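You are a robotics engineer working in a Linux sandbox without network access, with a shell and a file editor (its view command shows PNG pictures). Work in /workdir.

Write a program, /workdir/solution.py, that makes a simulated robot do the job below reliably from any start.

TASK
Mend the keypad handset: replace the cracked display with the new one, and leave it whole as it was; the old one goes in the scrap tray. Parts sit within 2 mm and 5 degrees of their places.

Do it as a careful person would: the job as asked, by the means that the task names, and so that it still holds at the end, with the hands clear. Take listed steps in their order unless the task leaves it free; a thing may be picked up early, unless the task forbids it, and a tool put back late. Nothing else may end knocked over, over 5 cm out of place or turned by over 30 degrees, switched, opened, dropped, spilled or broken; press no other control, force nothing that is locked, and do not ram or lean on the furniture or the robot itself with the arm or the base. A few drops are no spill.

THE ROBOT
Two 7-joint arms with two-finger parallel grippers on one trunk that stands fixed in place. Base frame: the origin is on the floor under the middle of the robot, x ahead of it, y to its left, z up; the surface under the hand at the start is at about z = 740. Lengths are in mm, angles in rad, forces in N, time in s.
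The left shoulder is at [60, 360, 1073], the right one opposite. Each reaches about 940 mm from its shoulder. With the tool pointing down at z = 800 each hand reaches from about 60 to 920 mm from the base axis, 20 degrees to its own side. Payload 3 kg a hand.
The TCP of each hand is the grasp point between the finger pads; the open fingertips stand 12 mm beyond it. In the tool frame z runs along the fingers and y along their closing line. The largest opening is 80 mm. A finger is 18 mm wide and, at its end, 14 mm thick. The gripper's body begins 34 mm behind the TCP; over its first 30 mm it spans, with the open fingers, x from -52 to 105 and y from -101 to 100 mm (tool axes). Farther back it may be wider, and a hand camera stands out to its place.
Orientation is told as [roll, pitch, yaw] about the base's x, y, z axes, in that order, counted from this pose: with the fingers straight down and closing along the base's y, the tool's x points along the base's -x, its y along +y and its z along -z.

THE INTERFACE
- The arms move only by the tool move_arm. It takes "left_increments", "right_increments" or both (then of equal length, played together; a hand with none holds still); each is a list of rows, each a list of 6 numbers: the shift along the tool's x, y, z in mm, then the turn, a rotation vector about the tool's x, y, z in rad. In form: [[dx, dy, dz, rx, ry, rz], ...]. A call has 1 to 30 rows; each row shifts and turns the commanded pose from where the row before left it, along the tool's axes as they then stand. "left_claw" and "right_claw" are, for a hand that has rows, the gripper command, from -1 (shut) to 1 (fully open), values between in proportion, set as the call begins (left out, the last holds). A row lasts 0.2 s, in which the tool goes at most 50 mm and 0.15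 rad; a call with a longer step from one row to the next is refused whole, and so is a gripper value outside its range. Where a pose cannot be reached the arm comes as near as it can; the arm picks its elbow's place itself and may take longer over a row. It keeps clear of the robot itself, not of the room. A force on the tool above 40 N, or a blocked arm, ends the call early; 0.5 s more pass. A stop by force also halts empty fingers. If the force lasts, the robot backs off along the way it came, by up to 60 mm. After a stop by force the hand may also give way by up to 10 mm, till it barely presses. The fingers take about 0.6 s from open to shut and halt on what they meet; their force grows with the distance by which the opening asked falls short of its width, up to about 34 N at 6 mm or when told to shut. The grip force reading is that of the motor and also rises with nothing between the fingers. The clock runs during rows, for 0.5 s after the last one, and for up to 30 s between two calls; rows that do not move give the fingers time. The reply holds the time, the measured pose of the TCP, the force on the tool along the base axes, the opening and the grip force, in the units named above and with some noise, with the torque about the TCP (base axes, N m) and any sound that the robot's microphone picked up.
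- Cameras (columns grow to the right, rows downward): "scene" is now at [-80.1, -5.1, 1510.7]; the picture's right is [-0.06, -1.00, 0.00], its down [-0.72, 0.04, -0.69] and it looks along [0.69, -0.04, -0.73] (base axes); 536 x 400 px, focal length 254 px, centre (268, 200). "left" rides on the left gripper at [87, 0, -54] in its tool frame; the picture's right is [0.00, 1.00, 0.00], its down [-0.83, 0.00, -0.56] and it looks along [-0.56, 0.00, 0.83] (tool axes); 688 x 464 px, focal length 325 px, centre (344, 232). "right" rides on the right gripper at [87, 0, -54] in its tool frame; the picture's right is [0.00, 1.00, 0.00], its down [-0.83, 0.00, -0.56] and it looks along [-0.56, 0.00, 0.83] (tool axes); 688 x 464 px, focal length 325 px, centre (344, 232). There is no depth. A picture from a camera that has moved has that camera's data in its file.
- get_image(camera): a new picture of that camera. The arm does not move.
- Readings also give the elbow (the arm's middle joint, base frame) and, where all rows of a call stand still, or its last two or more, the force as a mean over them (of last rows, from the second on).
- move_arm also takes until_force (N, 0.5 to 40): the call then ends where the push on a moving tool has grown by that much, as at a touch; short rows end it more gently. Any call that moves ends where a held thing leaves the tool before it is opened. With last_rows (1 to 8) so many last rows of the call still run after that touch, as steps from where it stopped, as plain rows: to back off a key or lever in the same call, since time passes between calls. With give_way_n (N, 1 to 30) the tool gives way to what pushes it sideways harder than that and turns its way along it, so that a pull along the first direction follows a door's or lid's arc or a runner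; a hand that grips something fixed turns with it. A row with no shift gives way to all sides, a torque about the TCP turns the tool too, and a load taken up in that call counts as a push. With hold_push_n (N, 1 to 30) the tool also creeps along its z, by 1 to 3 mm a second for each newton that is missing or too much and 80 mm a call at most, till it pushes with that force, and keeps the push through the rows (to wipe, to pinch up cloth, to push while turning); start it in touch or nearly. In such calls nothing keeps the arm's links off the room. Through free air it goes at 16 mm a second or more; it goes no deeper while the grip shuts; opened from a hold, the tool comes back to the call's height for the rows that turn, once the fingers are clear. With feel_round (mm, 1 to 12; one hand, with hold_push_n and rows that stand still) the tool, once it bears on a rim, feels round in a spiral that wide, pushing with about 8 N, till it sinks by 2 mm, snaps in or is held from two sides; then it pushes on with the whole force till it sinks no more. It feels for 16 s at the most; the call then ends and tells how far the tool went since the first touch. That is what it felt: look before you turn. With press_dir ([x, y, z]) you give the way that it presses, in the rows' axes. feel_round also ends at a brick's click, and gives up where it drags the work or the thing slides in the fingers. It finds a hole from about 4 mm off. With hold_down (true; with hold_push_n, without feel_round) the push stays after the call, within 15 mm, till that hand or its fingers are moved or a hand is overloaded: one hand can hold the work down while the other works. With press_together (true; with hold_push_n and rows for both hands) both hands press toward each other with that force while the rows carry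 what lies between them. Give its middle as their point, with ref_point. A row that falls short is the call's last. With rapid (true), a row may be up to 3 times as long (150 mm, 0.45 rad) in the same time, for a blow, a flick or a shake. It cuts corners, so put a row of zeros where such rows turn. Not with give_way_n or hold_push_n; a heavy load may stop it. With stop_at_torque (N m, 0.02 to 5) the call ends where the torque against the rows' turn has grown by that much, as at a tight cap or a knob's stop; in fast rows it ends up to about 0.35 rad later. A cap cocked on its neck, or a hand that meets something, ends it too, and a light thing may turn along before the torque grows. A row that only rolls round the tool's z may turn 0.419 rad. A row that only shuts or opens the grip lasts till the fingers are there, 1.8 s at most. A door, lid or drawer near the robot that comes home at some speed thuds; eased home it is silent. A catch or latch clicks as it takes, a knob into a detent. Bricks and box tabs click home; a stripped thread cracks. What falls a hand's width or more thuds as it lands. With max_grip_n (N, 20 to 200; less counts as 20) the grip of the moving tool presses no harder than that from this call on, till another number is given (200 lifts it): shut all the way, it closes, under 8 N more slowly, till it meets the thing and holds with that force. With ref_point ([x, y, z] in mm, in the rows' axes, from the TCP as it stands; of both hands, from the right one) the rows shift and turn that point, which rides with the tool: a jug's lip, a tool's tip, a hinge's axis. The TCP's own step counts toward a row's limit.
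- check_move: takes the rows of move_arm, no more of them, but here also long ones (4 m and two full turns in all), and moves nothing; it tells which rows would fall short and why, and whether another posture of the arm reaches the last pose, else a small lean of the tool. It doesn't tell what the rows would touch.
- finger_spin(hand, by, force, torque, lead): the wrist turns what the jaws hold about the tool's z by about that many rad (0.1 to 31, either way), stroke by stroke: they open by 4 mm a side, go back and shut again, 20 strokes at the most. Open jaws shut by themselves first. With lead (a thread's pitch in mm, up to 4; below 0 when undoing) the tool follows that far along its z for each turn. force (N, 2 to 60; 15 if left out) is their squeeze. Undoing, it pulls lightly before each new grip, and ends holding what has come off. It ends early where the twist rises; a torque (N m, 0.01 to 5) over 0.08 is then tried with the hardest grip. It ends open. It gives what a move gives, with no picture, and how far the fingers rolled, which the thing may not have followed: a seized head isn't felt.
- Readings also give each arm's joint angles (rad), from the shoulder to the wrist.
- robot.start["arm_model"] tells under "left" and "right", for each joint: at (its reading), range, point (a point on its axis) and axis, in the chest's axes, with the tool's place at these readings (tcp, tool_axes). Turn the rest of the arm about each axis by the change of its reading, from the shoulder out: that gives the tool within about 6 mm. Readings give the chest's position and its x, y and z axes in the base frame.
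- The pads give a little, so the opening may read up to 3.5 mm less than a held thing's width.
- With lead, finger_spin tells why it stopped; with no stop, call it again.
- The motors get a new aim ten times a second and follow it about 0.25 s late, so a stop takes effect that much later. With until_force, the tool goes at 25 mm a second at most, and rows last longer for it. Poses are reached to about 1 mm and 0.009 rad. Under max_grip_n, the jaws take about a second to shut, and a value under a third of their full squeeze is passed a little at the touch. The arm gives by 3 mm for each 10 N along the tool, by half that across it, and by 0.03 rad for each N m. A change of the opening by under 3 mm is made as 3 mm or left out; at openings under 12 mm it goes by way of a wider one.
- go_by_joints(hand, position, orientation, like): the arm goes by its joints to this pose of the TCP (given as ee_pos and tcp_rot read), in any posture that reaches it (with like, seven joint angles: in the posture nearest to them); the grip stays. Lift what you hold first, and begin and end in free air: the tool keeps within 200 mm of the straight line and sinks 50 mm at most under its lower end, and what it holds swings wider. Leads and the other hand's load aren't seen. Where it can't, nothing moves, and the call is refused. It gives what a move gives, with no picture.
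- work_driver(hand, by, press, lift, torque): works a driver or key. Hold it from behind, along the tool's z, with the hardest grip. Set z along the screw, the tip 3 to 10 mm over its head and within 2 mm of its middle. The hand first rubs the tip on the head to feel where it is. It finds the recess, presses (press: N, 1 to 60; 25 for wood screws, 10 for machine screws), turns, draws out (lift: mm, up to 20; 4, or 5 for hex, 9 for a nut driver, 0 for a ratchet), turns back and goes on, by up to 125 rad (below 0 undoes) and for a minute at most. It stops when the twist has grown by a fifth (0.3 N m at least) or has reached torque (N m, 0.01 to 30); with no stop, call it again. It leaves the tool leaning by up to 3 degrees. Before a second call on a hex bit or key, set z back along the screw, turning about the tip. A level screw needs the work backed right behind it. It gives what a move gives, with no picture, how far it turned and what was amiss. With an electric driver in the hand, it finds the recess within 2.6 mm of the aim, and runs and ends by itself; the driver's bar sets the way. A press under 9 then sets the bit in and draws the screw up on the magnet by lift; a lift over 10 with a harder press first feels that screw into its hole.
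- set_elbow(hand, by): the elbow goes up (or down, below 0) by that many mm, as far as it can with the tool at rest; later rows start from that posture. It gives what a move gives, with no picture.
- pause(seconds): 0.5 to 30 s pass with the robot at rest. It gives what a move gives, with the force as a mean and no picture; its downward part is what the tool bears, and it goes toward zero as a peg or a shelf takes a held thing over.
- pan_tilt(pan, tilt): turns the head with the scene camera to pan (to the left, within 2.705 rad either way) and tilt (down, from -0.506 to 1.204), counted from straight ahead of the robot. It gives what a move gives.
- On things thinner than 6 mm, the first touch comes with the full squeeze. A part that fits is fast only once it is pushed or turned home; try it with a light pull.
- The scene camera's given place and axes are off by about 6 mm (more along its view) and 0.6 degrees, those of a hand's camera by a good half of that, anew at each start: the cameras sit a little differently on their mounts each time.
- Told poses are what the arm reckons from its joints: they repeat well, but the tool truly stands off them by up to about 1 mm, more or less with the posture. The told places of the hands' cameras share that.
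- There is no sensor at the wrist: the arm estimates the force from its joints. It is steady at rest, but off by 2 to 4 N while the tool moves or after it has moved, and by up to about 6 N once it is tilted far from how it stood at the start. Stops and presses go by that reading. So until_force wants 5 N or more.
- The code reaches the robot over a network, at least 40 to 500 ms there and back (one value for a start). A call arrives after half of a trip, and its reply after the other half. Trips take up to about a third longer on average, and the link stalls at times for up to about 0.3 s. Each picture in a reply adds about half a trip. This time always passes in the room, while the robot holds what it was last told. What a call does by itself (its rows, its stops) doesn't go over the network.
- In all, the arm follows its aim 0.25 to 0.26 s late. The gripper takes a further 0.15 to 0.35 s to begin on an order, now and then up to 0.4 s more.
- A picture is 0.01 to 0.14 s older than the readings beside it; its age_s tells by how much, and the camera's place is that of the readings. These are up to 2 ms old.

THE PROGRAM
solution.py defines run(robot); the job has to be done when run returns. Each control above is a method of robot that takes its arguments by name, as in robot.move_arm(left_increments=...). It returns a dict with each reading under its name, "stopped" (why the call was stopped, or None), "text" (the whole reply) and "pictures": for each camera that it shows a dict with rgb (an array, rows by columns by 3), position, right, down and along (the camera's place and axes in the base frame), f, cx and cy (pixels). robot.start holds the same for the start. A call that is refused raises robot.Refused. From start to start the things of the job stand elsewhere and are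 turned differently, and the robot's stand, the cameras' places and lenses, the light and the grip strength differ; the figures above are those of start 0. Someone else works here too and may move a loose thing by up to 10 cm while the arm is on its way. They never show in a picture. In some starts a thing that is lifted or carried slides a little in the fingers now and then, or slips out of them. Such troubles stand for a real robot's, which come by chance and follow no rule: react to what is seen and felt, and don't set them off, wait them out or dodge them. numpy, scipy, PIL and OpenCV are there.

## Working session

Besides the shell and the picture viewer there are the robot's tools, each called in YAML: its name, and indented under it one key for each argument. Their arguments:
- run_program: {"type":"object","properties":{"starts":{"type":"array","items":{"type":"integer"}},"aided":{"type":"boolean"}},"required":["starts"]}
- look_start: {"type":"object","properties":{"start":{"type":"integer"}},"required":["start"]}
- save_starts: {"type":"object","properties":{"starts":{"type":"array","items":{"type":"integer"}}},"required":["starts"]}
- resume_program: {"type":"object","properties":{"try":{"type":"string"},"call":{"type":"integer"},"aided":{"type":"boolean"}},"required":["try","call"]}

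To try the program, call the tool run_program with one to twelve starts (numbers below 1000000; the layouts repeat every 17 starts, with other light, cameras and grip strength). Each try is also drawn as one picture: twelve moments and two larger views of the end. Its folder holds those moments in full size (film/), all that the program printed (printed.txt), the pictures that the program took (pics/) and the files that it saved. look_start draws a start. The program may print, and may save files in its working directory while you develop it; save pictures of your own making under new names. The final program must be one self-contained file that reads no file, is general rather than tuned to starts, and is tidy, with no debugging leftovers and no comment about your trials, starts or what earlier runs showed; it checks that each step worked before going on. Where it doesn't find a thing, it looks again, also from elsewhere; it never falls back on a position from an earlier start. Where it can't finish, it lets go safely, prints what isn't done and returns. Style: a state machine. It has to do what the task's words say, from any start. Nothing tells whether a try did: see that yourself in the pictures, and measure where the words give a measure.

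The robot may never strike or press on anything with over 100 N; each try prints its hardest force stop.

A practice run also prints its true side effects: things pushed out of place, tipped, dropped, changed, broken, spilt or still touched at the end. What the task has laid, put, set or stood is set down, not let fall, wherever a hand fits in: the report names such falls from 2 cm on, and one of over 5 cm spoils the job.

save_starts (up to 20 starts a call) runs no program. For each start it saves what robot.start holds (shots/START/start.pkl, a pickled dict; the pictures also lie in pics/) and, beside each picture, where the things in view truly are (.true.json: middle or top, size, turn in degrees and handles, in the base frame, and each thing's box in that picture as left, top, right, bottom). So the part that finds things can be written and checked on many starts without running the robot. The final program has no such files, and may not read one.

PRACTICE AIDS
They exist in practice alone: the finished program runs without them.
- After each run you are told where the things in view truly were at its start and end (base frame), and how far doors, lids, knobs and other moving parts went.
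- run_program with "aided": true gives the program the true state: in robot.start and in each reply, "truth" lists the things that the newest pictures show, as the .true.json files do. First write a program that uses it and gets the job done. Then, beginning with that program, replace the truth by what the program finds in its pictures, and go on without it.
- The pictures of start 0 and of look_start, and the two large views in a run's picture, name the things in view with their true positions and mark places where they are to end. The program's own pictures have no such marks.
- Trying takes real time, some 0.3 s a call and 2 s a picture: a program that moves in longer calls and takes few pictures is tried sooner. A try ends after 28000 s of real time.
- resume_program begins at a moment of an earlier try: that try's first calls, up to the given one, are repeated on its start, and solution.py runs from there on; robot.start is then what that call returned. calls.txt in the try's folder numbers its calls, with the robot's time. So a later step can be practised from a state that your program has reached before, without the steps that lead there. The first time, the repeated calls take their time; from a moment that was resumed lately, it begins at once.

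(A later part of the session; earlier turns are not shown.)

```bash
cd /workdir; grep -v "      mv" runs/011_start0/log.txt | cut -c1-190 | head -230
```

```text
        TRUTH new display [522.0, -187.0, 756.0] 34.0 0
        TRUTH keypad [638.0, -85.0, 776.0] 0.0 0
        TRUTH phone body [664.0, -85.0, 767.0] 0.0 0
        TRUTH display frame [664.0, -85.0, 772.0] 0.0 0
        TRUTH front cover [664.0, -85.0, 773.0] 0.0 0
        TRUTH cracked display [688.0, -85.0, 771.0] 0.0 0
        TRUTH red parts board [522.0, -187.0, 747.0] 34.0 0
        TRUTH scrap tray [649.0, 185.0, 753.0] 0.0 0
STATE survey front cover onto the table tries 0 mis 0 cpu 0
    pic 1 left
    pic 2 left
    pic 3 right
    pic 4 right
STATE measure_fixture front cover onto the table tries 0 mis 0 cpu 5
    pic 5 right
    spot front cover True [662.75 -85.75 768.83 | 0.2 0.6 -0.0] m0.94 s1.00 n1 
STATE choose_grip front cover onto the table tries 0 mis 0 cpu 5
    grip ('right', '[662.89 -85.80 782.42 | 0.2 0.6 -0.0]', 48, 60, np.float64(0.0), 582)
    pic 6 right
    fixture [663.47 -85.85 739.48 | -0.0 0.3 0.0] m0.92 s1.00 n1 
    spot front cover True [663.54 -85.84 768.60 | 0.2 0.4 0.1] m0.94 s1.00 n1 rel [-0.06 0.01 0.13 | 0.2 0.2 0.0] err 0.06 0.13 0.39
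    grip ('right', '[663.65 -85.88 782.20 | 0.2 0.4 0.1]', 48, 60, np.float64(0.0), 582)
STATE grasp front cover onto the table tries 1 mis 0 cpu 5
STATE route front cover onto the table tries 1 mis 0 cpu 5
    pic 7 right
        TRUTH front cover [664.0, -86.0, 782.0] 0.0 0
    held True [0.39 -0.11 -13.52 | -0.4 -0.4 -0.1] m0.85 s0.90 n1
STATE lay_down front cover onto the table tries 1 mis 0 cpu 5
    pic 8 right
        TRUTH front cover [679.0, -235.0, 788.0] 0.0 0
    held True [0.44 -0.11 -13.51 | -0.4 -0.3 -0.1] m0.88 s0.90 n1
STATE check front cover onto the table tries 1 mis 0 cpu 6
    pic 9 right
        TRUTH front cover [679.0, -239.0, 744.0] 0.0 0
    spot front cover True [678.32 -239.32 739.22 | -0.2 0.2 -0.1] m0.99 s1.00 n1 
STATE judge front cover onto the table tries 1 mis 0 cpu 6
STATE next_step front cover onto the table tries 1 mis 0 cpu 6
STATE find keypad onto the table tries 0 mis 0 cpu 6
STATE choose_grip keypad onto the table tries 0 mis 0 cpu 6
    grip ('right', '[637.53 -85.86 787.14 | 0.2 0.2 0.0]', 38, 50, np.float64(0.0), 557)
    pic 10 right
    fixture [663.36 -85.69 739.85 | 0.0 0.2 0.1] m0.83 s0.95 n1 
    spot keypad True [637.35 -85.62 774.06 | -0.2 0.5 -0.1] m0.95 s1.00 n1 rel [-0.15 0.10 0.10 | -0.2 0.3 -0.1] err 0.19 0.10 0.28
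    grip ('right', '[637.47 -85.58 787.76 | -0.2 0.5 -0.1]', 38, 50, np.float64(0.0), 559)
STATE grasp keypad onto the table tries 1 mis 0 cpu 6
STATE route keypad onto the table tries 1 mis 0 cpu 6
    pic 11 right
        TRUTH keypad [638.0, -85.0, 785.0] 0.0 0
    held True [0.22 -0.02 -13.87 | -0.1 -0.0 0.1] m0.95 s0.89 n1
STATE lay_down keypad onto the table tries 1 mis 0 cpu 6
    pic 12 right
        TRUTH keypad [498.0, -41.0, 782.0] 0.0 0
    held True [0.12 -0.01 -13.79 | -0.2 0.1 0.2] m0.95 s0.89 n1
STATE check keypad onto the table tries 1 mis 0 cpu 6
    pic 13 right
        TRUTH keypad [498.0, -41.0, 742.0] 0.0 0
    spot keypad True [498.00 -41.52 739.41 | -0.2 0.5 -0.1] m0.96 s1.00 n1 
STATE judge keypad onto the table tries 1 mis 0 cpu 6
STATE next_step keypad onto the table tries 1 mis 0 cpu 6
STATE find display frame onto the table tries 0 mis 0 cpu 6
STATE choose_grip display frame onto the table tries 0 mis 0 cpu 6
    grip ('right', '[663.51 -85.83 781.65 | 0.2 0.2 0.0]', 44, 56, np.float64(0.0), 581)
    pic 14 right
    fixture [663.55 -85.82 739.71 | 0.0 0.2 0.1] m0.91 s0.99 n1 
    spot display frame True [663.77 -85.86 768.87 | 0.0 0.2 0.0] m0.95 s1.00 n1 rel [0.10 -0.03 0.16 | 0.0 -0.0 -0.0] err 0.12 0.16 0.17
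    grip ('right', '[663.82 -85.86 782.17 | 0.0 0.2 0.0]', 44, 56, np.float64(0.0), 582)
STATE grasp display frame onto the table tries 1 mis 0 cpu 7
STATE route display frame onto the table tries 1 mis 0 cpu 7
    pic 15 right
        TRUTH display frame [664.0, -85.0, 781.0] 0.0 0
    held True [0.15 -0.06 -13.08 | 0.0 -0.2 0.2] m0.94 s0.95 n1
STATE lay_down display frame onto the table tries 1 mis 0 cpu 7
    pic 16 right
        TRUTH display frame [484.0, 64.0, 783.0] 0.0 0
    held True [0.21 -0.07 -13.18 | 0.0 -0.2 0.1] m0.91 s0.95 n1
    spot keypad True [497.78 -41.11 739.81 | 0.1 0.5 -0.0] m0.93 s1.00 n1 
STATE check display frame onto the table tries 1 mis 0 cpu 7
    pic 17 right
        TRUTH display frame [484.0, 65.0, 743.0] 0.0 0
    spot display frame True [483.90 64.20 739.51 | 0.1 0.3 0.0] m0.99 s1.00 n1 
STATE judge display frame onto the table tries 1 mis 0 cpu 8
STATE next_step display frame onto the table tries 1 mis 0 cpu 8
STATE find cracked display into the scrap tray tries 0 mis 0 cpu 8
    pic 18 right
    spot scrap tray True [649.78 184.29 737.43 | -0.0 2.9 0.0] m1.00 s1.00 n1 
STATE choose_grip cracked display into the scrap tray tries 0 mis 0 cpu 8
    grip ('left', '[687.51 -85.82 781.27 | 0.2 0.2 0.0]', 38, 50, np.float64(0.7), 688)
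    pic 19 left
    fixture [663.63 -85.12 739.95 | 0.1 -0.0 0.1] m0.92 s0.88 n1 
    spot cracked display True [687.43 -85.08 769.11 | 0.2 -0.2 0.1] m0.94 s1.00 n1 rel [-0.20 0.01 0.16 | 0.1 -0.2 -0.0] err 0.20 0.16 0.25
    grip ('left', '[687.40 -85.12 782.11 | 0.2 -0.2 0.1]', 38, 50, np.float64(0.0), 686)
STATE grasp cracked display into the scrap tray tries 1 mis 0 cpu 8
STATE route cracked display into the scrap tray tries 1 mis 0 cpu 8
    pic 20 left
        TRUTH cracked display [688.0, -85.0, 780.0] 0.0 0
    held True [1.05 -0.03 -12.79 | 0.0 0.1 0.1] m0.78 s0.89 n1
STATE scrap cracked display into the scrap tray tries 1 mis 0 cpu 8
    pic 21 left
        TRUTH cracked display [650.0, 184.0, 777.0] 0.0 0
    held True [1.08 -0.03 -12.86 | 0.0 0.2 0.1] m0.89 s0.89 n1
STATE check cracked display into the scrap tray tries 1 mis 0 cpu 8
    pic 22 left
        TRUTH cracked display [650.0, 183.0, 746.0] 0.0 0
    spot cracked display True [649.53 183.08 743.81 | -0.1 0.0 0.1] m0.92 s1.00 n1 
STATE judge cracked display into the scrap tray tries 1 mis 0 cpu 8
STATE next_step cracked display into the scrap tray tries 1 mis 0 cpu 8
STATE find new display into the handset tries 0 mis 0 cpu 8
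    pic 23 left
    spot new display True [521.83 -186.80 753.67 | -0.2 -0.4 34.4] m0.95 s1.00 n14 
STATE judge new display into the handset tries 0 mis 0 cpu 10
STATE choose_grip new display into the handset tries 0 mis 0 cpu 10
    grip ('left', '[521.75 -186.81 766.67 | -0.2 -0.4 34.4]', 38, 50, np.float64(0.6), 635)
    pic 24 left
    spot new display True [522.04 -187.02 753.97 | 0.0 -0.0 34.4] m0.92 s1.00 n1 
    grip ('left', '[522.04 -187.02 766.97 | 0.0 -0.0 34.4]', 38, 50, np.float64(0.6), 636)
STATE grasp new display into the handset tries 1 mis 0 cpu 10
STATE route new display into the handset tries 1 mis 0 cpu 10
    pic 25 left
        TRUTH new display [522.0, -187.0, 766.0] 34.0 2
    held True [-0.62 0.05 -11.67 | 2.0 0.2 0.2] m0.83 s0.87 n1
STATE insert new display into the handset tries 1 mis 0 cpu 11
    pic 26 left
        TRUTH new display [687.0, -85.0, 777.0] 0.0 1
    held True [-0.63 0.06 -11.66 | 2.1 0.1 0.2] m0.78 s0.87 n1
    fixture [663.57 -84.94 740.04 | 0.2 -0.0 0.1] m0.91 s0.55 n1 rel [-1.23 0.57 6.01 | 0.4 0.1 0.4] err 1.35 6.01 6.20
    pic 27 left
        TRUTH new display [687.0, -85.0, 772.0] 0.0 1
    held True [-0.65 0.05 -11.66 | 2.1 0.4 0.2] m0.89 s0.87 n1
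    fixture [663.71 -85.31 739.90 | 0.3 -0.0 0.1] m0.87 s0.56 n1 rel [-1.20 0.49 1.55 | 0.4 0.3 -0.1] err 1.24 1.55 1.81
    pic 28 left
        TRUTH new display [687.0, -85.0, 773.0] 0.0 0
    held True [-0.63 0.05 -11.66 | 2.0 0.4 0.2] m0.89 s0.87 n1
    fixture [663.85 -85.13 739.92 | 0.2 -0.1 0.1] m0.89 s0.56 n1 rel [-1.18 0.44 1.70 | 0.3 -0.1 -0.1] err 1.22 1.70 1.84
    pic 29 left
    held True [-0.21 0.24 -10.95 | 2.5 -2.2 0.8] m0.72 s0.83 n1
    fixture [663.83 -85.13 739.86 | 0.2 -0.0 0.1] m0.87 s0.56 n1 rel [-0.75 0.66 2.39 | 0.8 -2.7 0.6] err 0.99 2.39 3.72
    pic 30 left
        TRUTH new display [688.0, -85.0, 773.0] -1.0 2
    held True [-0.03 0.38 -10.46 | 2.7 -3.7 1.3] m0.70 s0.83 n1
    fixture [663.94 -85.14 739.86 | 0.2 -0.0 0.1] m0.88 s0.55 n1 rel [0.03 0.42 3.16 | 0.7 -1.8 0.7] err 0.72 3.16 4.11
STATE lay_down new display into the handset tries 1 mis 0 cpu 12
    pic 31 left
        TRUTH new display [423.0, -100.0, 780.0] -1.0 5
    held True [-0.69 0.05 -11.62 | 2.1 0.4 0.2] m0.80 s0.87 n1
STATE check new display into the handset tries 1 mis 0 cpu 12
    pic 32 left
        TRUTH new display [423.0, -100.0, 742.0] -1.0 0
    fixture [663.94 -85.14 739.86 | 0.2 -0.0 0.1] m1.00 s0.04 n1 
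    spot new display True [423.07 -99.69 739.82 | 0.1 -0.1 -0.4] m0.92 s1.00 n1 
STATE judge new display into the handset tries 1 mis 0 cpu 13
STATE choose_grip new display into the handset tries 1 mis 0 cpu 13
    grip ('left', '[423.04 -99.70 752.82 | 0.1 -0.1 -0.4]', 38, 50, np.float64(0.0), 510)
    pic 33 left
    spot new display True [423.04 -99.65 739.70 | 0.2 -0.1 -0.4] m0.92 s1.00 n1 
    spot parts board True [526.73 -187.24 737.48 | -0.4 -0.1 -145.3] m1.00 s0.58 n1 
    grip ('left', '[423.03 -99.69 752.70 | 0.2 -0.1 -0.4]', 38, 50, np.float64(0.0), 511)
STATE grasp new display into the handset tries 2 mis 0 cpu 13
STATE route new display into the handset tries 2 mis 0 cpu 13
    pic 34 left
        TRUTH new display [424.0, -99.0, 751.0] 0.0 0
    held True [0.42 -0.04 -12.54 | -0.2 -0.2 -0.2] m0.91 s0.89 n1
STATE insert new display into the handset tries 2 mis 0 cpu 13
    pic 35 left
        TRUTH new display [687.0, -84.0, 776.0] 0.0 0
    held True [0.40 -0.04 -12.51 | -0.1 -0.2 -0.1] m0.79 s0.89 n1
    fixture [663.73 -84.86 739.91 | 0.1 -0.2 0.2] m0.91 s0.56 n1 rel [-1.06 1.46 5.54 | 0.1 -0.0 0.1] err 1.50 5.54 5.57
    pic 36 left
        TRUTH new display [687.0, -84.0, 773.0] 0.0 0
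    held True [0.97 0.01 -12.15 | -0.2 -2.3 0.1] m0.76 s0.88 n1
    fixture [663.96 -84.88 739.90 | 0.1 -0.1 0.2] m0.91 s0.55 n1 rel [-0.48 1.50 2.84 | 0.1 -2.1 0.4] err 1.65 2.84 3.71
    pic 37 left
        TRUTH new display [687.0, -84.0, 773.0] 0.0 2
    held True [1.55 0.15 -11.81 | 0.5 -4.4 1.0] m0.64 s0.87 n2
    fixture [663.90 -85.08 740.02 | 0.2 -0.1 0.1] m0.92 s0.54 n1 rel [-0.02 1.28 3.02 | 0.6 -2.3 1.1] err 1.75 3.02 4.17
    pic 38 left
        TRUTH new display [686.0, -84.0, 773.0] -1.0 4
    held True [0.38 -0.04 -12.50 | -0.1 -0.2 -0.1] m0.93 s0.89 n2
    fixture [663.49 -85.10 739.18 | 0.1 -0.1 0.1] m0.92 s0.59 n1 rel [-1.80 0.88 2.71 | -0.4 4.3 -1.0] err 2.21 2.71 4.59
    pic 39 left
        TRUTH new display [687.0, -84.0, 773.0] 0.0 0
    held True [1.04 0.16 -11.73 | 0.4 -3.4 0.7] m0.71 s0.86 n1
    fixture [663.96 -84.87 739.78 | 0.1 -0.1 0.2] m0.92 s0.54 n1 rel [-0.51 1.18 2.55 | 0.7 -2.9 1.1] err 1.61 2.55 3.95
    pic 40 left
        TRUTH new display [687.0, -84.0, 772.0] -1.0 3
    held True [0.41 -0.04 -12.52 | -0.1 -0.2 -0.1] m0.91 s0.89 n1
    fixture [663.74 -85.03 739.80 | 0.1 -0.1 0.2] m0.92 s0.58 n1 rel [-1.44 0.67 1.57 | -0.5 3.4 -0.7] err 1.69 1.57 3.10
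    pic 41 left
        TRUTH new display [687.0, -84.0, 773.0] 0.0 0
    held True [0.41 -0.03 -12.51 | -0.1 -0.3 -0.1] m0.88 s0.89 n1
    fixture [663.79 -85.07 739.72 | 0.2 -0.0 0.1] m0.90 s0.54 n1 rel [-1.03 1.23 2.01 | 0.1 -0.1 0.1] err 1.25 2.01 2.06
    pic 42 left
    held True [1.04 0.06 -12.05 | -0.0 -2.7 0.4] m0.76 s0.88 n1
    fixture [663.89 -85.07 739.66 | 0.2 -0.1 0.1] m0.92 s0.55 n1 rel [-0.35 1.33 2.53 | 0.2 -2.5 0.6] err 1.55 2.53 3.58
    pic 43 left
        TRUTH new display [687.0, -84.0, 773.0] -1.0 2
    held True [0.40 -0.04 -12.52 | -0.0 -0.2 -0.1] m0.91 s0.89 n2
    fixture [663.74 -84.89 739.83 | 0.2 -0.1 0.1] m0.90 s0.54 n1 rel [-1.30 0.91 2.28 | -0.2 2.4 -0.5] err 1.48 2.28 3.30
    pic 44 left
        TRUTH new display [687.0, -84.0, 773.0] 0.0 0
    held True [1.07 0.05 -12.07 | -0.0 -2.7 0.4] m0.74 s0.88 n1
    fixture [663.89 -84.92 739.86 | 0.1 -0.0 0.2] m0.92 s0.55 n1 rel [-0.31 1.59 2.70 | 0.1 -2.3 0.7] err 1.89 2.70 3.66
    pic 45 left
        TRUTH new display [687.0, -84.0, 773.0] 0.0 3
    held True [2.11 0.13 -11.86 | 0.7 -5.6 1.4] m0.64 s0.87 n2
    fixture [663.62 -85.00 740.01 | 0.1 -0.1 0.2] m0.90 s0.56 n1 rel [0.20 1.06 2.89 | 1.0 -2.8 1.1] err 1.52 2.89 4.35
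    pic 46 left
        TRUTH new display [686.0, -84.0, 773.0] -1.0 5
    held True [0.43 -0.05 -12.52 | -0.1 -0.3 -0.1] m0.90 s0.89 n1
    fixture [663.62 -85.08 739.89 | 0.1 -0.1 0.2] m0.91 s0.61 n1 rel [-2.49 0.78 2.51 | -0.9 5.4 -1.1] err 2.93 2.51 4.98
STATE check new display into the handset tries 2 mis 0 cpu 17
    pic 47 left
        TRUTH new display [688.0, -85.0, 771.0] 0.0 0
    fixture [663.78 -85.12 740.15 | 0.1 -0.0 0.1] m0.92 s0.88 n1 
    spot new display True [687.52 -85.18 769.33 | 0.1 -0.1 0.1] m0.97 s1.00 n1 rel [-0.26 -0.07 0.17 | 0.0 -0.1 0.0] err 0.26 0.17 0.20
STATE judge new display into the handset tries 2 mis 0 cpu 17
STATE next_step new display into the handset tries 2 mis 0 cpu 17
STATE find display frame into the handset tries 0 mis 0 cpu 17
    pic 48 left
    spot display frame True [484.18 64.94 739.37 | 0.1 0.0 0.1] m0.97 s1.00 n1 
STATE judge display frame into the handset tries 0 mis 0 cpu 17
STATE choose_grip display frame into the handset tries 0 mis 0 cpu 17
    grip ('left', '[484.18 64.92 752.67 | 0.1 0.0 0.1]', 44, 56, np.float64(0.0), 444)
    pic 49 left
    spot display frame True [484.03 64.96 739.43 | -0.1 0.1 0.1] m0.99 s1.00 n1 
    spot keypad True [498.29 -40.22 739.58 | 0.0 0.2 0.1] m0.93 s1.00 n1 
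    grip ('left', '[484.05 64.98 752.73 | -0.1 0.1 0.1]', 44, 56, np.float64(0.0), 444)
STATE grasp display frame into the handset tries 1 mis 0 cpu 17
STATE route display frame into the handset tries 1 mis 0 cpu 17
    pic 50 left
        TRUTH display frame [483.0, 65.0, 752.0] 0.0 0
```

View /workdir/runs/011_start0/film.png

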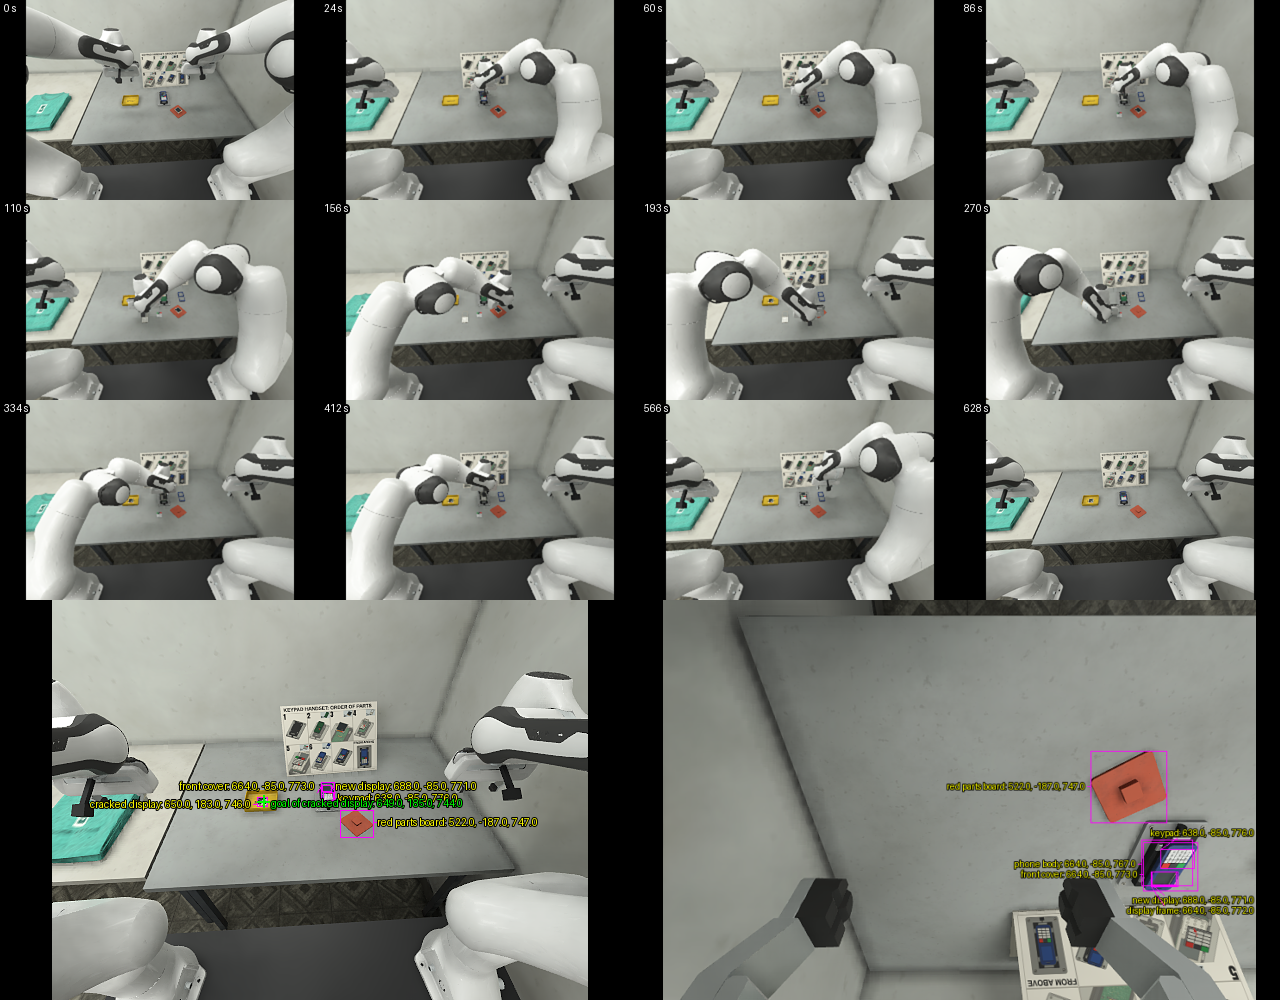

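```bash
cd /workdir; awk '/STATE insert new/{c++} c==2' runs/011_start0/log.txt | cut -c1-170 | head -70; echo ......; awk '/STATE insert display frame/{c++} c>=1' runs/011_start0/log.txt | grep -v "      mv" | cut -c1-170 | head -150
```

```text
STATE insert new display into the handset tries 2 mis 0 cpu 13
      mv l 5  t 216.8 [422.7, -99.4, 787.6] [ 0.3  0.1 -0.1] F [0.9, 0.5, -2.1] gap 36.7 
      mv l 21  t 221.6 [686.6, -83.9, 786.9] [0.3 0.  0.4] F [-0.7, 1.3, 1.3] gap 36.7 
    pic 35 left
        TRUTH new display [687.0, -84.0, 776.0] 0.0 0
    held True [0.40 -0.04 -12.51 | -0.1 -0.2 -0.1] m0.79 s0.89 n1
    fixture [663.73 -84.86 739.91 | 0.1 -0.2 0.2] m0.91 s0.56 n1 rel [-1.06 1.46 5.54 | 0.1 -0.0 0.1] err 1.50 5.54 5.57
      mv l 1  t 222.8 [686.6, -83.8, 785.9] [0.3 0.1 0.4] F [-0.5, 2.5, 1.1] gap 36.7 
      mv l 3  t 224.0 [686.7, -83.8, 783.9] [0.3 0.1 0.4] F [-0.3, 1.8, 1.6] gap 36.7 
    pic 36 left
        TRUTH new display [687.0, -84.0, 773.0] 0.0 0
    held True [0.97 0.01 -12.15 | -0.2 -2.3 0.1] m0.76 s0.88 n1
    fixture [663.96 -84.88 739.90 | 0.1 -0.1 0.2] m0.91 s0.55 n1 rel [-0.48 1.50 2.84 | 0.1 -2.1 0.4] err 1.65 2.84 3.71
      mv l 2  t 225.3 [686.8, -84.3, 783.8] [0.3 2.  0.3] F [-1.2, -0.3, 2.6] gap 36.7 
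      mv l 3  t 226.5 [686.9, -84.2, 783.8] [0.3 2.  0.2] F [-1.4, -1.1, 2.9] gap 36.7 
    pic 37 left
        TRUTH new display [687.0, -84.0, 773.0] 0.0 2
    held True [1.55 0.15 -11.81 | 0.5 -4.4 1.0] m0.64 s0.87 n2
    fixture [663.90 -85.08 740.02 | 0.2 -0.1 0.1] m0.92 s0.54 n1 rel [-0.02 1.28 3.02 | 0.6 -2.3 1.1] err 1.75 3.02 4.17
      mv l 2  t 228.0 [687.0, -84.1, 784.4] [-0.2  4.4 -0.8] F [-0.3, -1.6, 3.5] gap 36.7 
      mv l 3  t 229.2 [686.7, -84.3, 784.1] [-0.3  4.4 -0.9] F [-0.2, -1.8, 2.1] gap 36.7 
    pic 38 left
        TRUTH new display [686.0, -84.0, 773.0] -1.0 4
    held True [0.38 -0.04 -12.50 | -0.1 -0.2 -0.1] m0.93 s0.89 n2
    fixture [663.49 -85.10 739.18 | 0.1 -0.1 0.1] m0.92 s0.59 n1 rel [-1.80 0.88 2.71 | -0.4 4.3 -1.0] err 2.21 2.71 4.59
      mv l 3  t 230.8 [686.7, -84.4, 782.9] [0.3 0.4 0.5] F [0.3, -2.2, 0.9] gap 36.7 
      mv l 3  t 232.0 [686.7, -84.3, 783.0] [0.3 0.4 0.5] F [0.2, -2.4, 1.8] gap 36.7 
    pic 39 left
        TRUTH new display [687.0, -84.0, 773.0] 0.0 0
    held True [1.04 0.16 -11.73 | 0.4 -3.4 0.7] m0.71 s0.86 n1
    fixture [663.96 -84.87 739.78 | 0.1 -0.1 0.2] m0.92 s0.54 n1 rel [-0.51 1.18 2.55 | 0.7 -2.9 1.1] err 1.61 2.55 3.95
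      mv l 2  t 233.3 [687.1, -84.5, 782.9] [-0.3  3.5 -0.5] F [0.8, -3.1, 0.1] gap 36.7 
      mv l 3  t 234.5 [687.1, -84.5, 782.8] [-0.3  3.5 -0.5] F [0.6, -2.8, 0.5] gap 36.7 
    pic 40 left
        TRUTH new display [687.0, -84.0, 772.0] -1.0 3
    held True [0.41 -0.04 -12.52 | -0.1 -0.2 -0.1] m0.91 s0.89 n1
    fixture [663.74 -85.03 739.80 | 0.1 -0.1 0.2] m0.92 s0.58 n1 rel [-1.44 0.67 1.57 | -0.5 3.4 -0.7] err 1.69 1.57 3.10
      mv l 2  t 235.8 [687.1, -83.9, 783.3] [0.4 0.2 0.3] F [-0.6, 0.5, 0.4] gap 36.7 
      mv l 3  t 237.0 [686.8, -84.1, 783.2] [0.4 0.1 0.3] F [-0.8, 1.3, 0.4] gap 36.7 
    pic 41 left
        TRUTH new display [687.0, -84.0, 773.0] 0.0 0
    held True [0.41 -0.03 -12.51 | -0.1 -0.3 -0.1] m0.88 s0.89 n1
    fixture [663.79 -85.07 739.72 | 0.2 -0.0 0.1] m0.90 s0.54 n1 rel [-1.03 1.23 2.01 | 0.1 -0.1 0.1] err 1.25 2.01 2.06
      mv l 1  t 238.2 [686.8, -84.1, 783.3] [0.4 0.1 0.3] F [-0.8, 1.3, 0.5] gap 36.7 
      mv l 3  t 239.3 [686.8, -84.1, 783.3] [0.4 0.1 0.3] F [-0.8, 1.4, 0.5] gap 36.7 
    pic 42 left
    held True [1.04 0.06 -12.05 | -0.0 -2.7 0.4] m0.76 s0.88 n1
    fixture [663.89 -85.07 739.66 | 0.2 -0.1 0.1] m0.92 s0.55 n1 rel [-0.35 1.33 2.53 | 0.2 -2.5 0.6] err 1.55 2.53 3.58
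      mv l 2  t 240.7 [687.0, -84.1, 783.8] [ 0.   2.5 -0.3] F [0.2, 0.3, 0.9] gap 36.7 
      mv l 3  t 241.9 [687.0, -84.0, 783.8] [ 0.   2.5 -0.3] F [0.2, 0.4, 1.2] gap 36.7 
    pic 43 left
        TRUTH new display [687.0, -84.0, 773.0] -1.0 2
    held True [0.40 -0.04 -12.52 | -0.0 -0.2 -0.1] m0.91 s0.89 n2
    fixture [663.74 -84.89 739.83 | 0.2 -0.1 0.1] m0.90 s0.54 n1 rel [-1.30 0.91 2.28 | -0.2 2.4 -0.5] err 1.48 2.28 3.30
      mv l 2  t 243.3 [686.7, -83.7, 783.6] [0.3 0.3 0.5] F [-0.9, -0.1, -1.2] gap 36.7 
      mv l 3  t 244.5 [686.6, -83.8, 783.7] [0.2 0.3 0.5] F [-0.8, -0.2, -1.1] gap 36.7 
    pic 44 left
        TRUTH new display [687.0, -84.0, 773.0] 0.0 0
    held True [1.07 0.05 -12.07 | -0.0 -2.7 0.4] m0.74 s0.88 n1
    fixture [663.89 -84.92 739.86 | 0.1 -0.0 0.2] m0.92 s0.55 n1 rel [-0.31 1.59 2.70 | 0.1 -2.3 0.7] err 1.89 2.70 3.66
      mv l 2  t 245.8 [686.7, -84.8, 783.3] [0.4 2.8 0. ] F [-1.3, -0.9, 1.9] gap 36.7 
      mv l 3  t 247.0 [686.7, -84.5, 783.7] [ 0.3  2.7 -0.1] F [-0.8, -1.9, 0.6] gap 36.7 
    pic 45 left
        TRUTH new display [687.0, -84.0, 773.0] 0.0 3
    held True [2.11 0.13 -11.86 | 0.7 -5.6 1.4] m0.64 s0.87 n2
    fixture [663.62 -85.00 740.01 | 0.1 -0.1 0.2] m0.90 s0.56 n1 rel [0.20 1.06 2.89 | 1.0 -2.8 1.1] err 1.52 2.89 4.35
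      mv l 2  t 248.4 [686.4, -84.3, 784.2] [-0.7  5.5 -0.9] F [2.2, -2.0, -0.4] gap 36.7 
      mv l 3  t 249.5 [686.3, -84.3, 784.1] [-0.7  5.6 -0.9] F [1.7, -2.2, 0.5] gap 36.7 
    pic 46 left
        TRUTH new display [686.0, -84.0, 773.0] -1.0 5
......
STATE insert display frame into the handset tries 1 mis 0 cpu 17
    pic 51 left
        TRUTH display frame [663.0, -84.0, 781.0] 0.0 0
    held True [-0.89 -0.03 -12.61 | 0.2 -0.1 0.1] m0.95 s0.95 n1
    fixture [664.10 -84.92 740.12 | 0.2 -0.2 0.2] m0.87 s0.56 n1 rel [-0.64 1.56 8.91 | -0.3 0.3 0.1] err 1.62 8.91 9.26
    pic 52 left
        TRUTH display frame [663.0, -84.0, 777.0] 0.0 0
    held True [-0.93 -0.02 -12.61 | 0.2 -0.0 0.1] m0.93 s0.95 n1
    fixture [663.88 -84.90 739.76 | 0.2 -0.2 0.2] m0.87 s0.64 n1 rel [-0.58 1.63 4.71 | -0.3 0.3 0.1] err 1.77 4.71 5.08
    pic 53 left
    held True [-0.93 -0.03 -12.61 | 0.2 -0.0 0.1] m0.92 s0.95 n1
    fixture [663.88 -84.81 739.75 | 0.2 -0.2 0.2] m0.88 s0.64 n1 rel [-0.58 1.66 4.71 | -0.4 0.3 0.1] err 1.78 4.71 5.12
    pic 54 left
        TRUTH display frame [663.0, -83.0, 777.0] 0.0 0
    held True [-0.92 -0.03 -12.63 | 0.2 -0.0 0.1] m0.93 s0.95 n1
    fixture [663.82 -84.87 739.88 | 0.2 -0.3 0.2] m0.87 s0.57 n1 rel [-0.26 2.04 4.32 | -0.0 0.1 0.1] err 2.16 4.32 4.45
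    pic 55 left
    held True [-0.94 -0.03 -12.62 | 0.2 -0.0 0.1] m0.93 s0.95 n1
    fixture [663.81 -84.89 739.89 | 0.2 -0.4 0.2] m0.87 s0.57 n1 rel [-0.25 2.07 4.32 | -0.0 0.2 0.1] err 2.18 4.32 4.51
    pic 56 left
    held True [-0.93 -0.03 -12.62 | 0.1 -0.0 0.1] m0.93 s0.95 n1
    fixture [663.80 -84.89 739.90 | 0.2 -0.3 0.2] m0.87 s0.57 n1 rel [-0.24 2.06 4.32 | -0.1 0.2 0.1] err 2.17 4.32 4.49
    pic 57 left
    held True [-0.93 -0.03 -12.62 | 0.2 -0.0 0.1] m0.93 s0.95 n1
    fixture [663.80 -84.87 739.99 | 0.2 -0.4 0.2] m0.88 s0.57 n1 rel [-0.24 2.05 4.32 | -0.1 0.2 0.1] err 2.16 4.32 4.50
    pic 58 left
    held True [-0.92 -0.03 -12.62 | 0.2 -0.1 0.1] m0.94 s0.95 n1
    fixture [663.80 -84.88 739.98 | 0.2 -0.3 0.2] m0.88 s0.57 n1 rel [-0.23 2.05 4.33 | -0.0 0.1 0.1] err 2.17 4.33 4.46
    pic 59 left
    held True [-0.93 -0.03 -12.62 | 0.1 -0.0 0.1] m0.93 s0.95 n1
    fixture [663.83 -84.88 739.93 | 0.2 -0.4 0.2] m0.88 s0.57 n1 rel [-0.24 2.05 4.28 | -0.0 0.2 0.1] err 2.15 4.28 4.50
    pic 60 left
    held True [-0.93 -0.03 -12.62 | 0.2 -0.0 0.1] m0.94 s0.95 n1
    fixture [663.78 -84.89 739.88 | 0.2 -0.3 0.2] m0.84 s0.57 n1 rel [-0.24 2.08 4.33 | -0.0 0.1 0.1] err 2.20 4.33 4.45
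    pic 61 left
    held True [-0.93 -0.03 -12.62 | 0.1 -0.0 0.1] m0.93 s0.95 n1
    fixture [663.81 -84.87 739.90 | 0.2 -0.4 0.2] m0.87 s0.57 n1 rel [-0.24 2.04 4.30 | -0.1 0.2 0.1] err 2.17 4.30 4.49
    pic 62 left
    held True [-0.92 -0.03 -12.62 | 0.2 -0.0 0.1] m0.92 s0.95 n1
    fixture [663.80 -84.88 739.90 | 0.2 -0.3 0.2] m0.86 s0.57 n1 rel [-0.23 2.06 4.31 | -0.0 0.1 0.1] err 2.17 4.31 4.47
STATE check display frame into the handset tries 1 mis 0 cpu 21
    pic 63 left
        TRUTH display frame [663.0, -83.0, 774.0] 0.0 2
    fixture [663.81 -85.01 739.87 | 0.1 0.0 0.2] m0.88 s0.99 n1 
    spot display frame True [663.42 -83.09 770.56 | -1.8 -1.4 0.5] m0.97 s1.00 n1 rel [-0.38 1.99 1.69 | -1.9 -1.4 0.4] err 2.35 1.69 3.67
STATE judge display frame into the handset tries 1 mis 0 cpu 21
STATE choose_grip display frame into the handset tries 1 mis 1 cpu 21
    grip ('left', '[663.10 -82.68 783.85 | -1.8 -1.4 0.5]', 44, 56, np.float64(0.0), 658)
    pic 64 left
    fixture [663.86 -85.01 739.92 | 0.1 0.0 0.2] m0.84 s1.00 n1 
    spot display frame True [663.46 -83.08 770.63 | -1.7 -1.3 0.5] m0.99 s1.00 n1 rel [-0.40 2.00 1.70 | -1.9 -1.3 0.4] err 2.37 1.70 3.61
    grip ('left', '[663.16 -82.68 783.92 | -1.7 -1.3 0.5]', 44, 56, np.float64(0.0), 658)
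STATE grasp display frame into the handset tries 2 mis 1 cpu 21
STATE route display frame into the handset tries 2 mis 1 cpu 21
    pic 65 left
        TRUTH display frame [664.0, -83.0, 783.0] 0.0 2
    held True [1.09 -0.01 -13.79 | 0.8 0.4 -1.1] m0.91 s0.96 n1
STATE insert display frame into the handset tries 2 mis 1 cpu 21
    pic 66 left
        TRUTH display frame [663.0, -83.0, 782.0] 0.0 0
    held True [1.13 0.00 -13.81 | 0.9 0.3 -1.0] m0.93 s0.96 n1
    fixture [663.67 -84.97 740.04 | 0.1 -0.3 0.2] m0.89 s0.56 n1 rel [-0.81 2.35 9.54 | 0.0 0.2 0.1] err 2.43 9.54 9.73
    pic 67 left
        TRUTH display frame [663.0, -83.0, 777.0] 0.0 0
    held True [1.14 0.01 -13.77 | 0.9 0.3 -1.0] m0.91 s0.96 n1
    fixture [663.96 -84.95 739.98 | 0.1 -0.4 0.2] m0.86 s0.54 n1 rel [-0.71 2.30 4.47 | 0.1 0.2 0.1] err 2.42 4.47 4.72
    pic 68 left
    held True [1.15 0.01 -13.78 | 1.0 0.3 -1.0] m0.92 s0.96 n1
    fixture [663.97 -85.03 740.03 | 0.0 -0.5 0.2] m0.83 s0.54 n1 rel [-0.68 2.27 4.52 | 0.1 0.3 0.1] err 2.40 4.52 4.81
    pic 69 left
    held True [1.14 0.01 -13.78 | 0.9 0.3 -1.0] m0.90 s0.96 n1
    fixture [663.94 -84.98 739.92 | 0.0 -0.5 0.1] m0.82 s0.54 n1 rel [-0.67 2.30 4.53 | 0.1 0.3 0.2] err 2.46 4.53 4.82
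    pic 70 left
    held True [1.15 0.01 -13.79 | 1.0 0.3 -1.0] m0.90 s0.96 n1
    fixture [663.95 -85.03 739.91 | 0.1 -0.5 0.2] m0.83 s0.54 n1 rel [-0.68 2.28 4.52 | 0.1 0.2 0.1] err 2.41 4.52 4.79
    pic 71 left
    held True [1.14 0.01 -13.78 | 0.9 0.3 -1.0] m0.91 s0.96 n1
    fixture [663.96 -85.03 739.92 | 0.1 -0.5 0.2] m0.86 s0.54 n1 rel [-0.69 2.28 4.53 | 0.1 0.2 0.1] err 2.41 4.53 4.78
    pic 72 left
    held True [1.15 0.01 -13.78 | 0.9 0.3 -1.0] m0.90 s0.96 n1
    fixture [663.97 -84.96 739.95 | 0.0 -0.5 0.2] m0.82 s0.54 n1 rel [-0.66 2.27 4.49 | 0.1 0.3 0.2] err 2.43 4.49 4.83
    pic 73 left
        TRUTH display frame [663.0, -83.0, 777.0] 0.0 1
    held True [1.13 0.01 -13.79 | 0.9 0.3 -1.0] m0.91 s0.96 n1
    fixture [663.89 -85.07 740.00 | 0.0 -0.4 0.2] m0.82 s0.54 n1 rel [-0.68 2.26 4.51 | 0.1 -0.3 0.1] err 2.40 4.51 4.76
    pic 74 left
    held True [1.13 0.01 -13.78 | 0.9 0.3 -1.0] m0.91 s0.96 n1
    fixture [663.88 -85.08 739.97 | 0.0 -0.4 0.2] m0.84 s0.54 n1 rel [-0.68 2.27 4.55 | 0.1 -0.3 0.2] err 2.42 4.55 4.83
    pic 75 left
    held True [1.13 0.01 -13.78 | 1.0 0.3 -1.0] m0.92 s0.96 n1
    fixture [663.86 -85.09 739.94 | 0.0 -0.3 0.2] m0.82 s0.54 n1 rel [-0.69 2.29 4.58 | 0.1 -0.4 0.2] err 2.45 4.58 4.93
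    pic 76 left
        TRUTH display frame [663.0, -84.0, 777.0] 0.0 0
    held True [1.14 0.02 -13.77 | 1.0 0.2 -0.9] m0.90 s0.96 n1
    fixture [663.70 -84.82 740.02 | 0.1 -0.3 0.2] m0.84 s0.62 n1 rel [-0.93 1.62 4.44 | 0.0 0.1 0.2] err 1.82 4.44 4.51
    pic 77 left
    held True [1.15 0.02 -13.78 | 1.0 0.2 -0.9] m0.91 s0.96 n1
    fixture [663.72 -84.83 740.03 | 0.1 -0.2 0.2] m0.84 s0.63 n1 rel [-0.96 1.62 4.43 | 0.1 0.0 0.2] err 1.84 4.43 4.46
STATE check display frame into the handset tries 2 mis 1 cpu 25
    pic 78 left
        TRUTH display frame [663.0, -84.0, 774.0] 0.0 2
    fixture [663.69 -85.11 739.66 | 0.1 0.1 0.1] m0.87 s1.00 n1 
    spot display frame True [662.64 -83.50 770.43 | 0.0 -2.0 0.4] m0.96 s1.00 n1 rel [-1.09 1.66 1.76 | -0.1 -2.1 0.3] err 1.91 1.76 3.69
STATE judge display frame into the handset tries 2 mis 1 cpu 25
STATE choose_grip display frame into the handset tries 2 mis 2 cpu 25
    grip ('left', '[662.17 -83.51 783.72 | 0.0 -2.0 0.4]', 44, 56, np.float64(0.0), 660)
    pic 79 left
    fixture [663.77 -84.99 739.72 | 0.1 0.1 0.1] m0.85 s0.99 n1 
    spot display frame True [662.72 -83.37 770.50 | 0.1 -2.0 0.4] m0.94 s1.00 n1 rel [-1.08 1.66 1.78 | 0.0 -2.0 0.3] err 1.90 1.78 3.63
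    grip ('left', '[662.26 -83.40 783.79 | 0.1 -2.0 0.4]', 44, 56, np.float64(0.0), 660)
STATE grasp display frame into the handset tries 3 mis 2 cpu 25
STATE route display frame into the handset tries 3 mis 2 cpu 25
    pic 80 left
        TRUTH display frame [663.0, -83.0, 783.0] 1.0 2
    held True [0.32 -0.06 -13.32 | 0.1 -0.2 -0.2] m0.93 s0.95 n1
STATE insert display frame into the handset tries 3 mis 2 cpu 25
    pic 81 left
        TRUTH display frame [663.0, -83.0, 782.0] 1.0 0
    held True [0.35 -0.03 -13.35 | 0.1 -0.2 -0.1] m0.94 s0.95 n1
    fixture [663.90 -84.97 739.86 | 0.1 -0.2 0.2] m0.94 s0.55 n1 rel [-0.25 1.82 9.27 | -0.3 0.5 0.5] err 2.28 9.27 9.80
    pic 82 left
        TRUTH display frame [663.0, -83.0, 776.0] 1.0 0
    held True [0.32 -0.03 -13.34 | 0.1 -0.2 -0.1] m0.93 s0.95 n1
    fixture [663.85 -84.79 740.02 | 0.2 -0.3 0.2] m0.87 s0.62 n1 rel [-0.33 1.79 4.09 | -0.3 0.1 0.5] err 2.26 4.09 4.28
    pic 83 left
        TRUTH display frame [663.0, -83.0, 777.0] 1.0 0
    held True [0.31 -0.03 -13.34 | 0.1 -0.2 -0.1] m0.94 s0.95 n1
    fixture [663.82 -84.76 740.14 | 0.2 -0.3 0.2] m0.88 s0.63 n1 rel [-0.30 1.76 4.18 | -0.4 0.1 0.5] err 2.22 4.18 4.41
    pic 84 left
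    held True [0.32 -0.03 -13.34 | 0.1 -0.2 -0.1] m0.94 s0.95 n1
    fixture [663.84 -84.75 740.14 | 0.2 -0.3 0.2] m0.86 s0.63 n1 rel [-0.30 1.76 4.17 | -0.4 0.1 0.5] err 2.22 4.17 4.39
    pic 85 left
    held True [0.32 -0.03 -13.34 | 0.1 -0.2 -0.1] m0.94 s0.95 n1
    fixture [663.83 -84.74 740.14 | 0.2 -0.3 0.2] m0.87 s0.63 n1 rel [-0.30 1.76 4.17 | -0.4 0.1 0.5] err 2.20 4.17 4.40
    pic 86 left
        TRUTH display frame [663.0, -83.0, 776.0] 1.0 0
    held True [0.32 -0.03 -13.34 | 0.1 -0.2 -0.1] m0.94 s0.95 n1
    fixture [663.84 -84.77 740.16 | 0.2 -0.3 0.2] m0.86 s0.62 n1 rel [-0.28 1.77 4.15 | -0.3 0.1 0.5] err 2.25 4.15 4.40
    pic 87 left
        TRUTH display frame [663.0, -83.0, 777.0] 1.0 0
    held True [0.32 -0.03 -13.34 | 0.1 -0.2 -0.1] m0.95 s0.95 n1
    fixture [663.82 -84.78 740.16 | 0.2 -0.3 0.1] m0.87 s0.62 n1 rel [-0.28 1.77 4.15 | -0.4 0.1 0.5] err 2.25 4.15 4.38
    pic 88 left
        TRUTH display frame [663.0, -83.0, 776.0] 1.0 0
    held True [0.32 -0.03 -13.35 | 0.1 -0.2 -0.1] m0.94 s0.95 n1
    fixture [663.82 -84.78 740.18 | 0.1 -0.3 0.1] m0.86 s0.62 n1 rel [-0.27 1.77 4.13 | -0.3 0.1 0.5] err 2.26 4.13 4.36
    pic 89 left
        TRUTH display frame [663.0, -83.0, 777.0] 1.0 0
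    held True [0.32 -0.03 -13.35 | 0.1 -0.2 -0.1] m0.94 s0.95 n1
    fixture [663.82 -84.76 740.14 | 0.2 -0.3 0.2] m0.87 s0.63 n1 rel [-0.29 1.77 4.17 | -0.4 0.1 0.5] err 2.25 4.17 4.38
```

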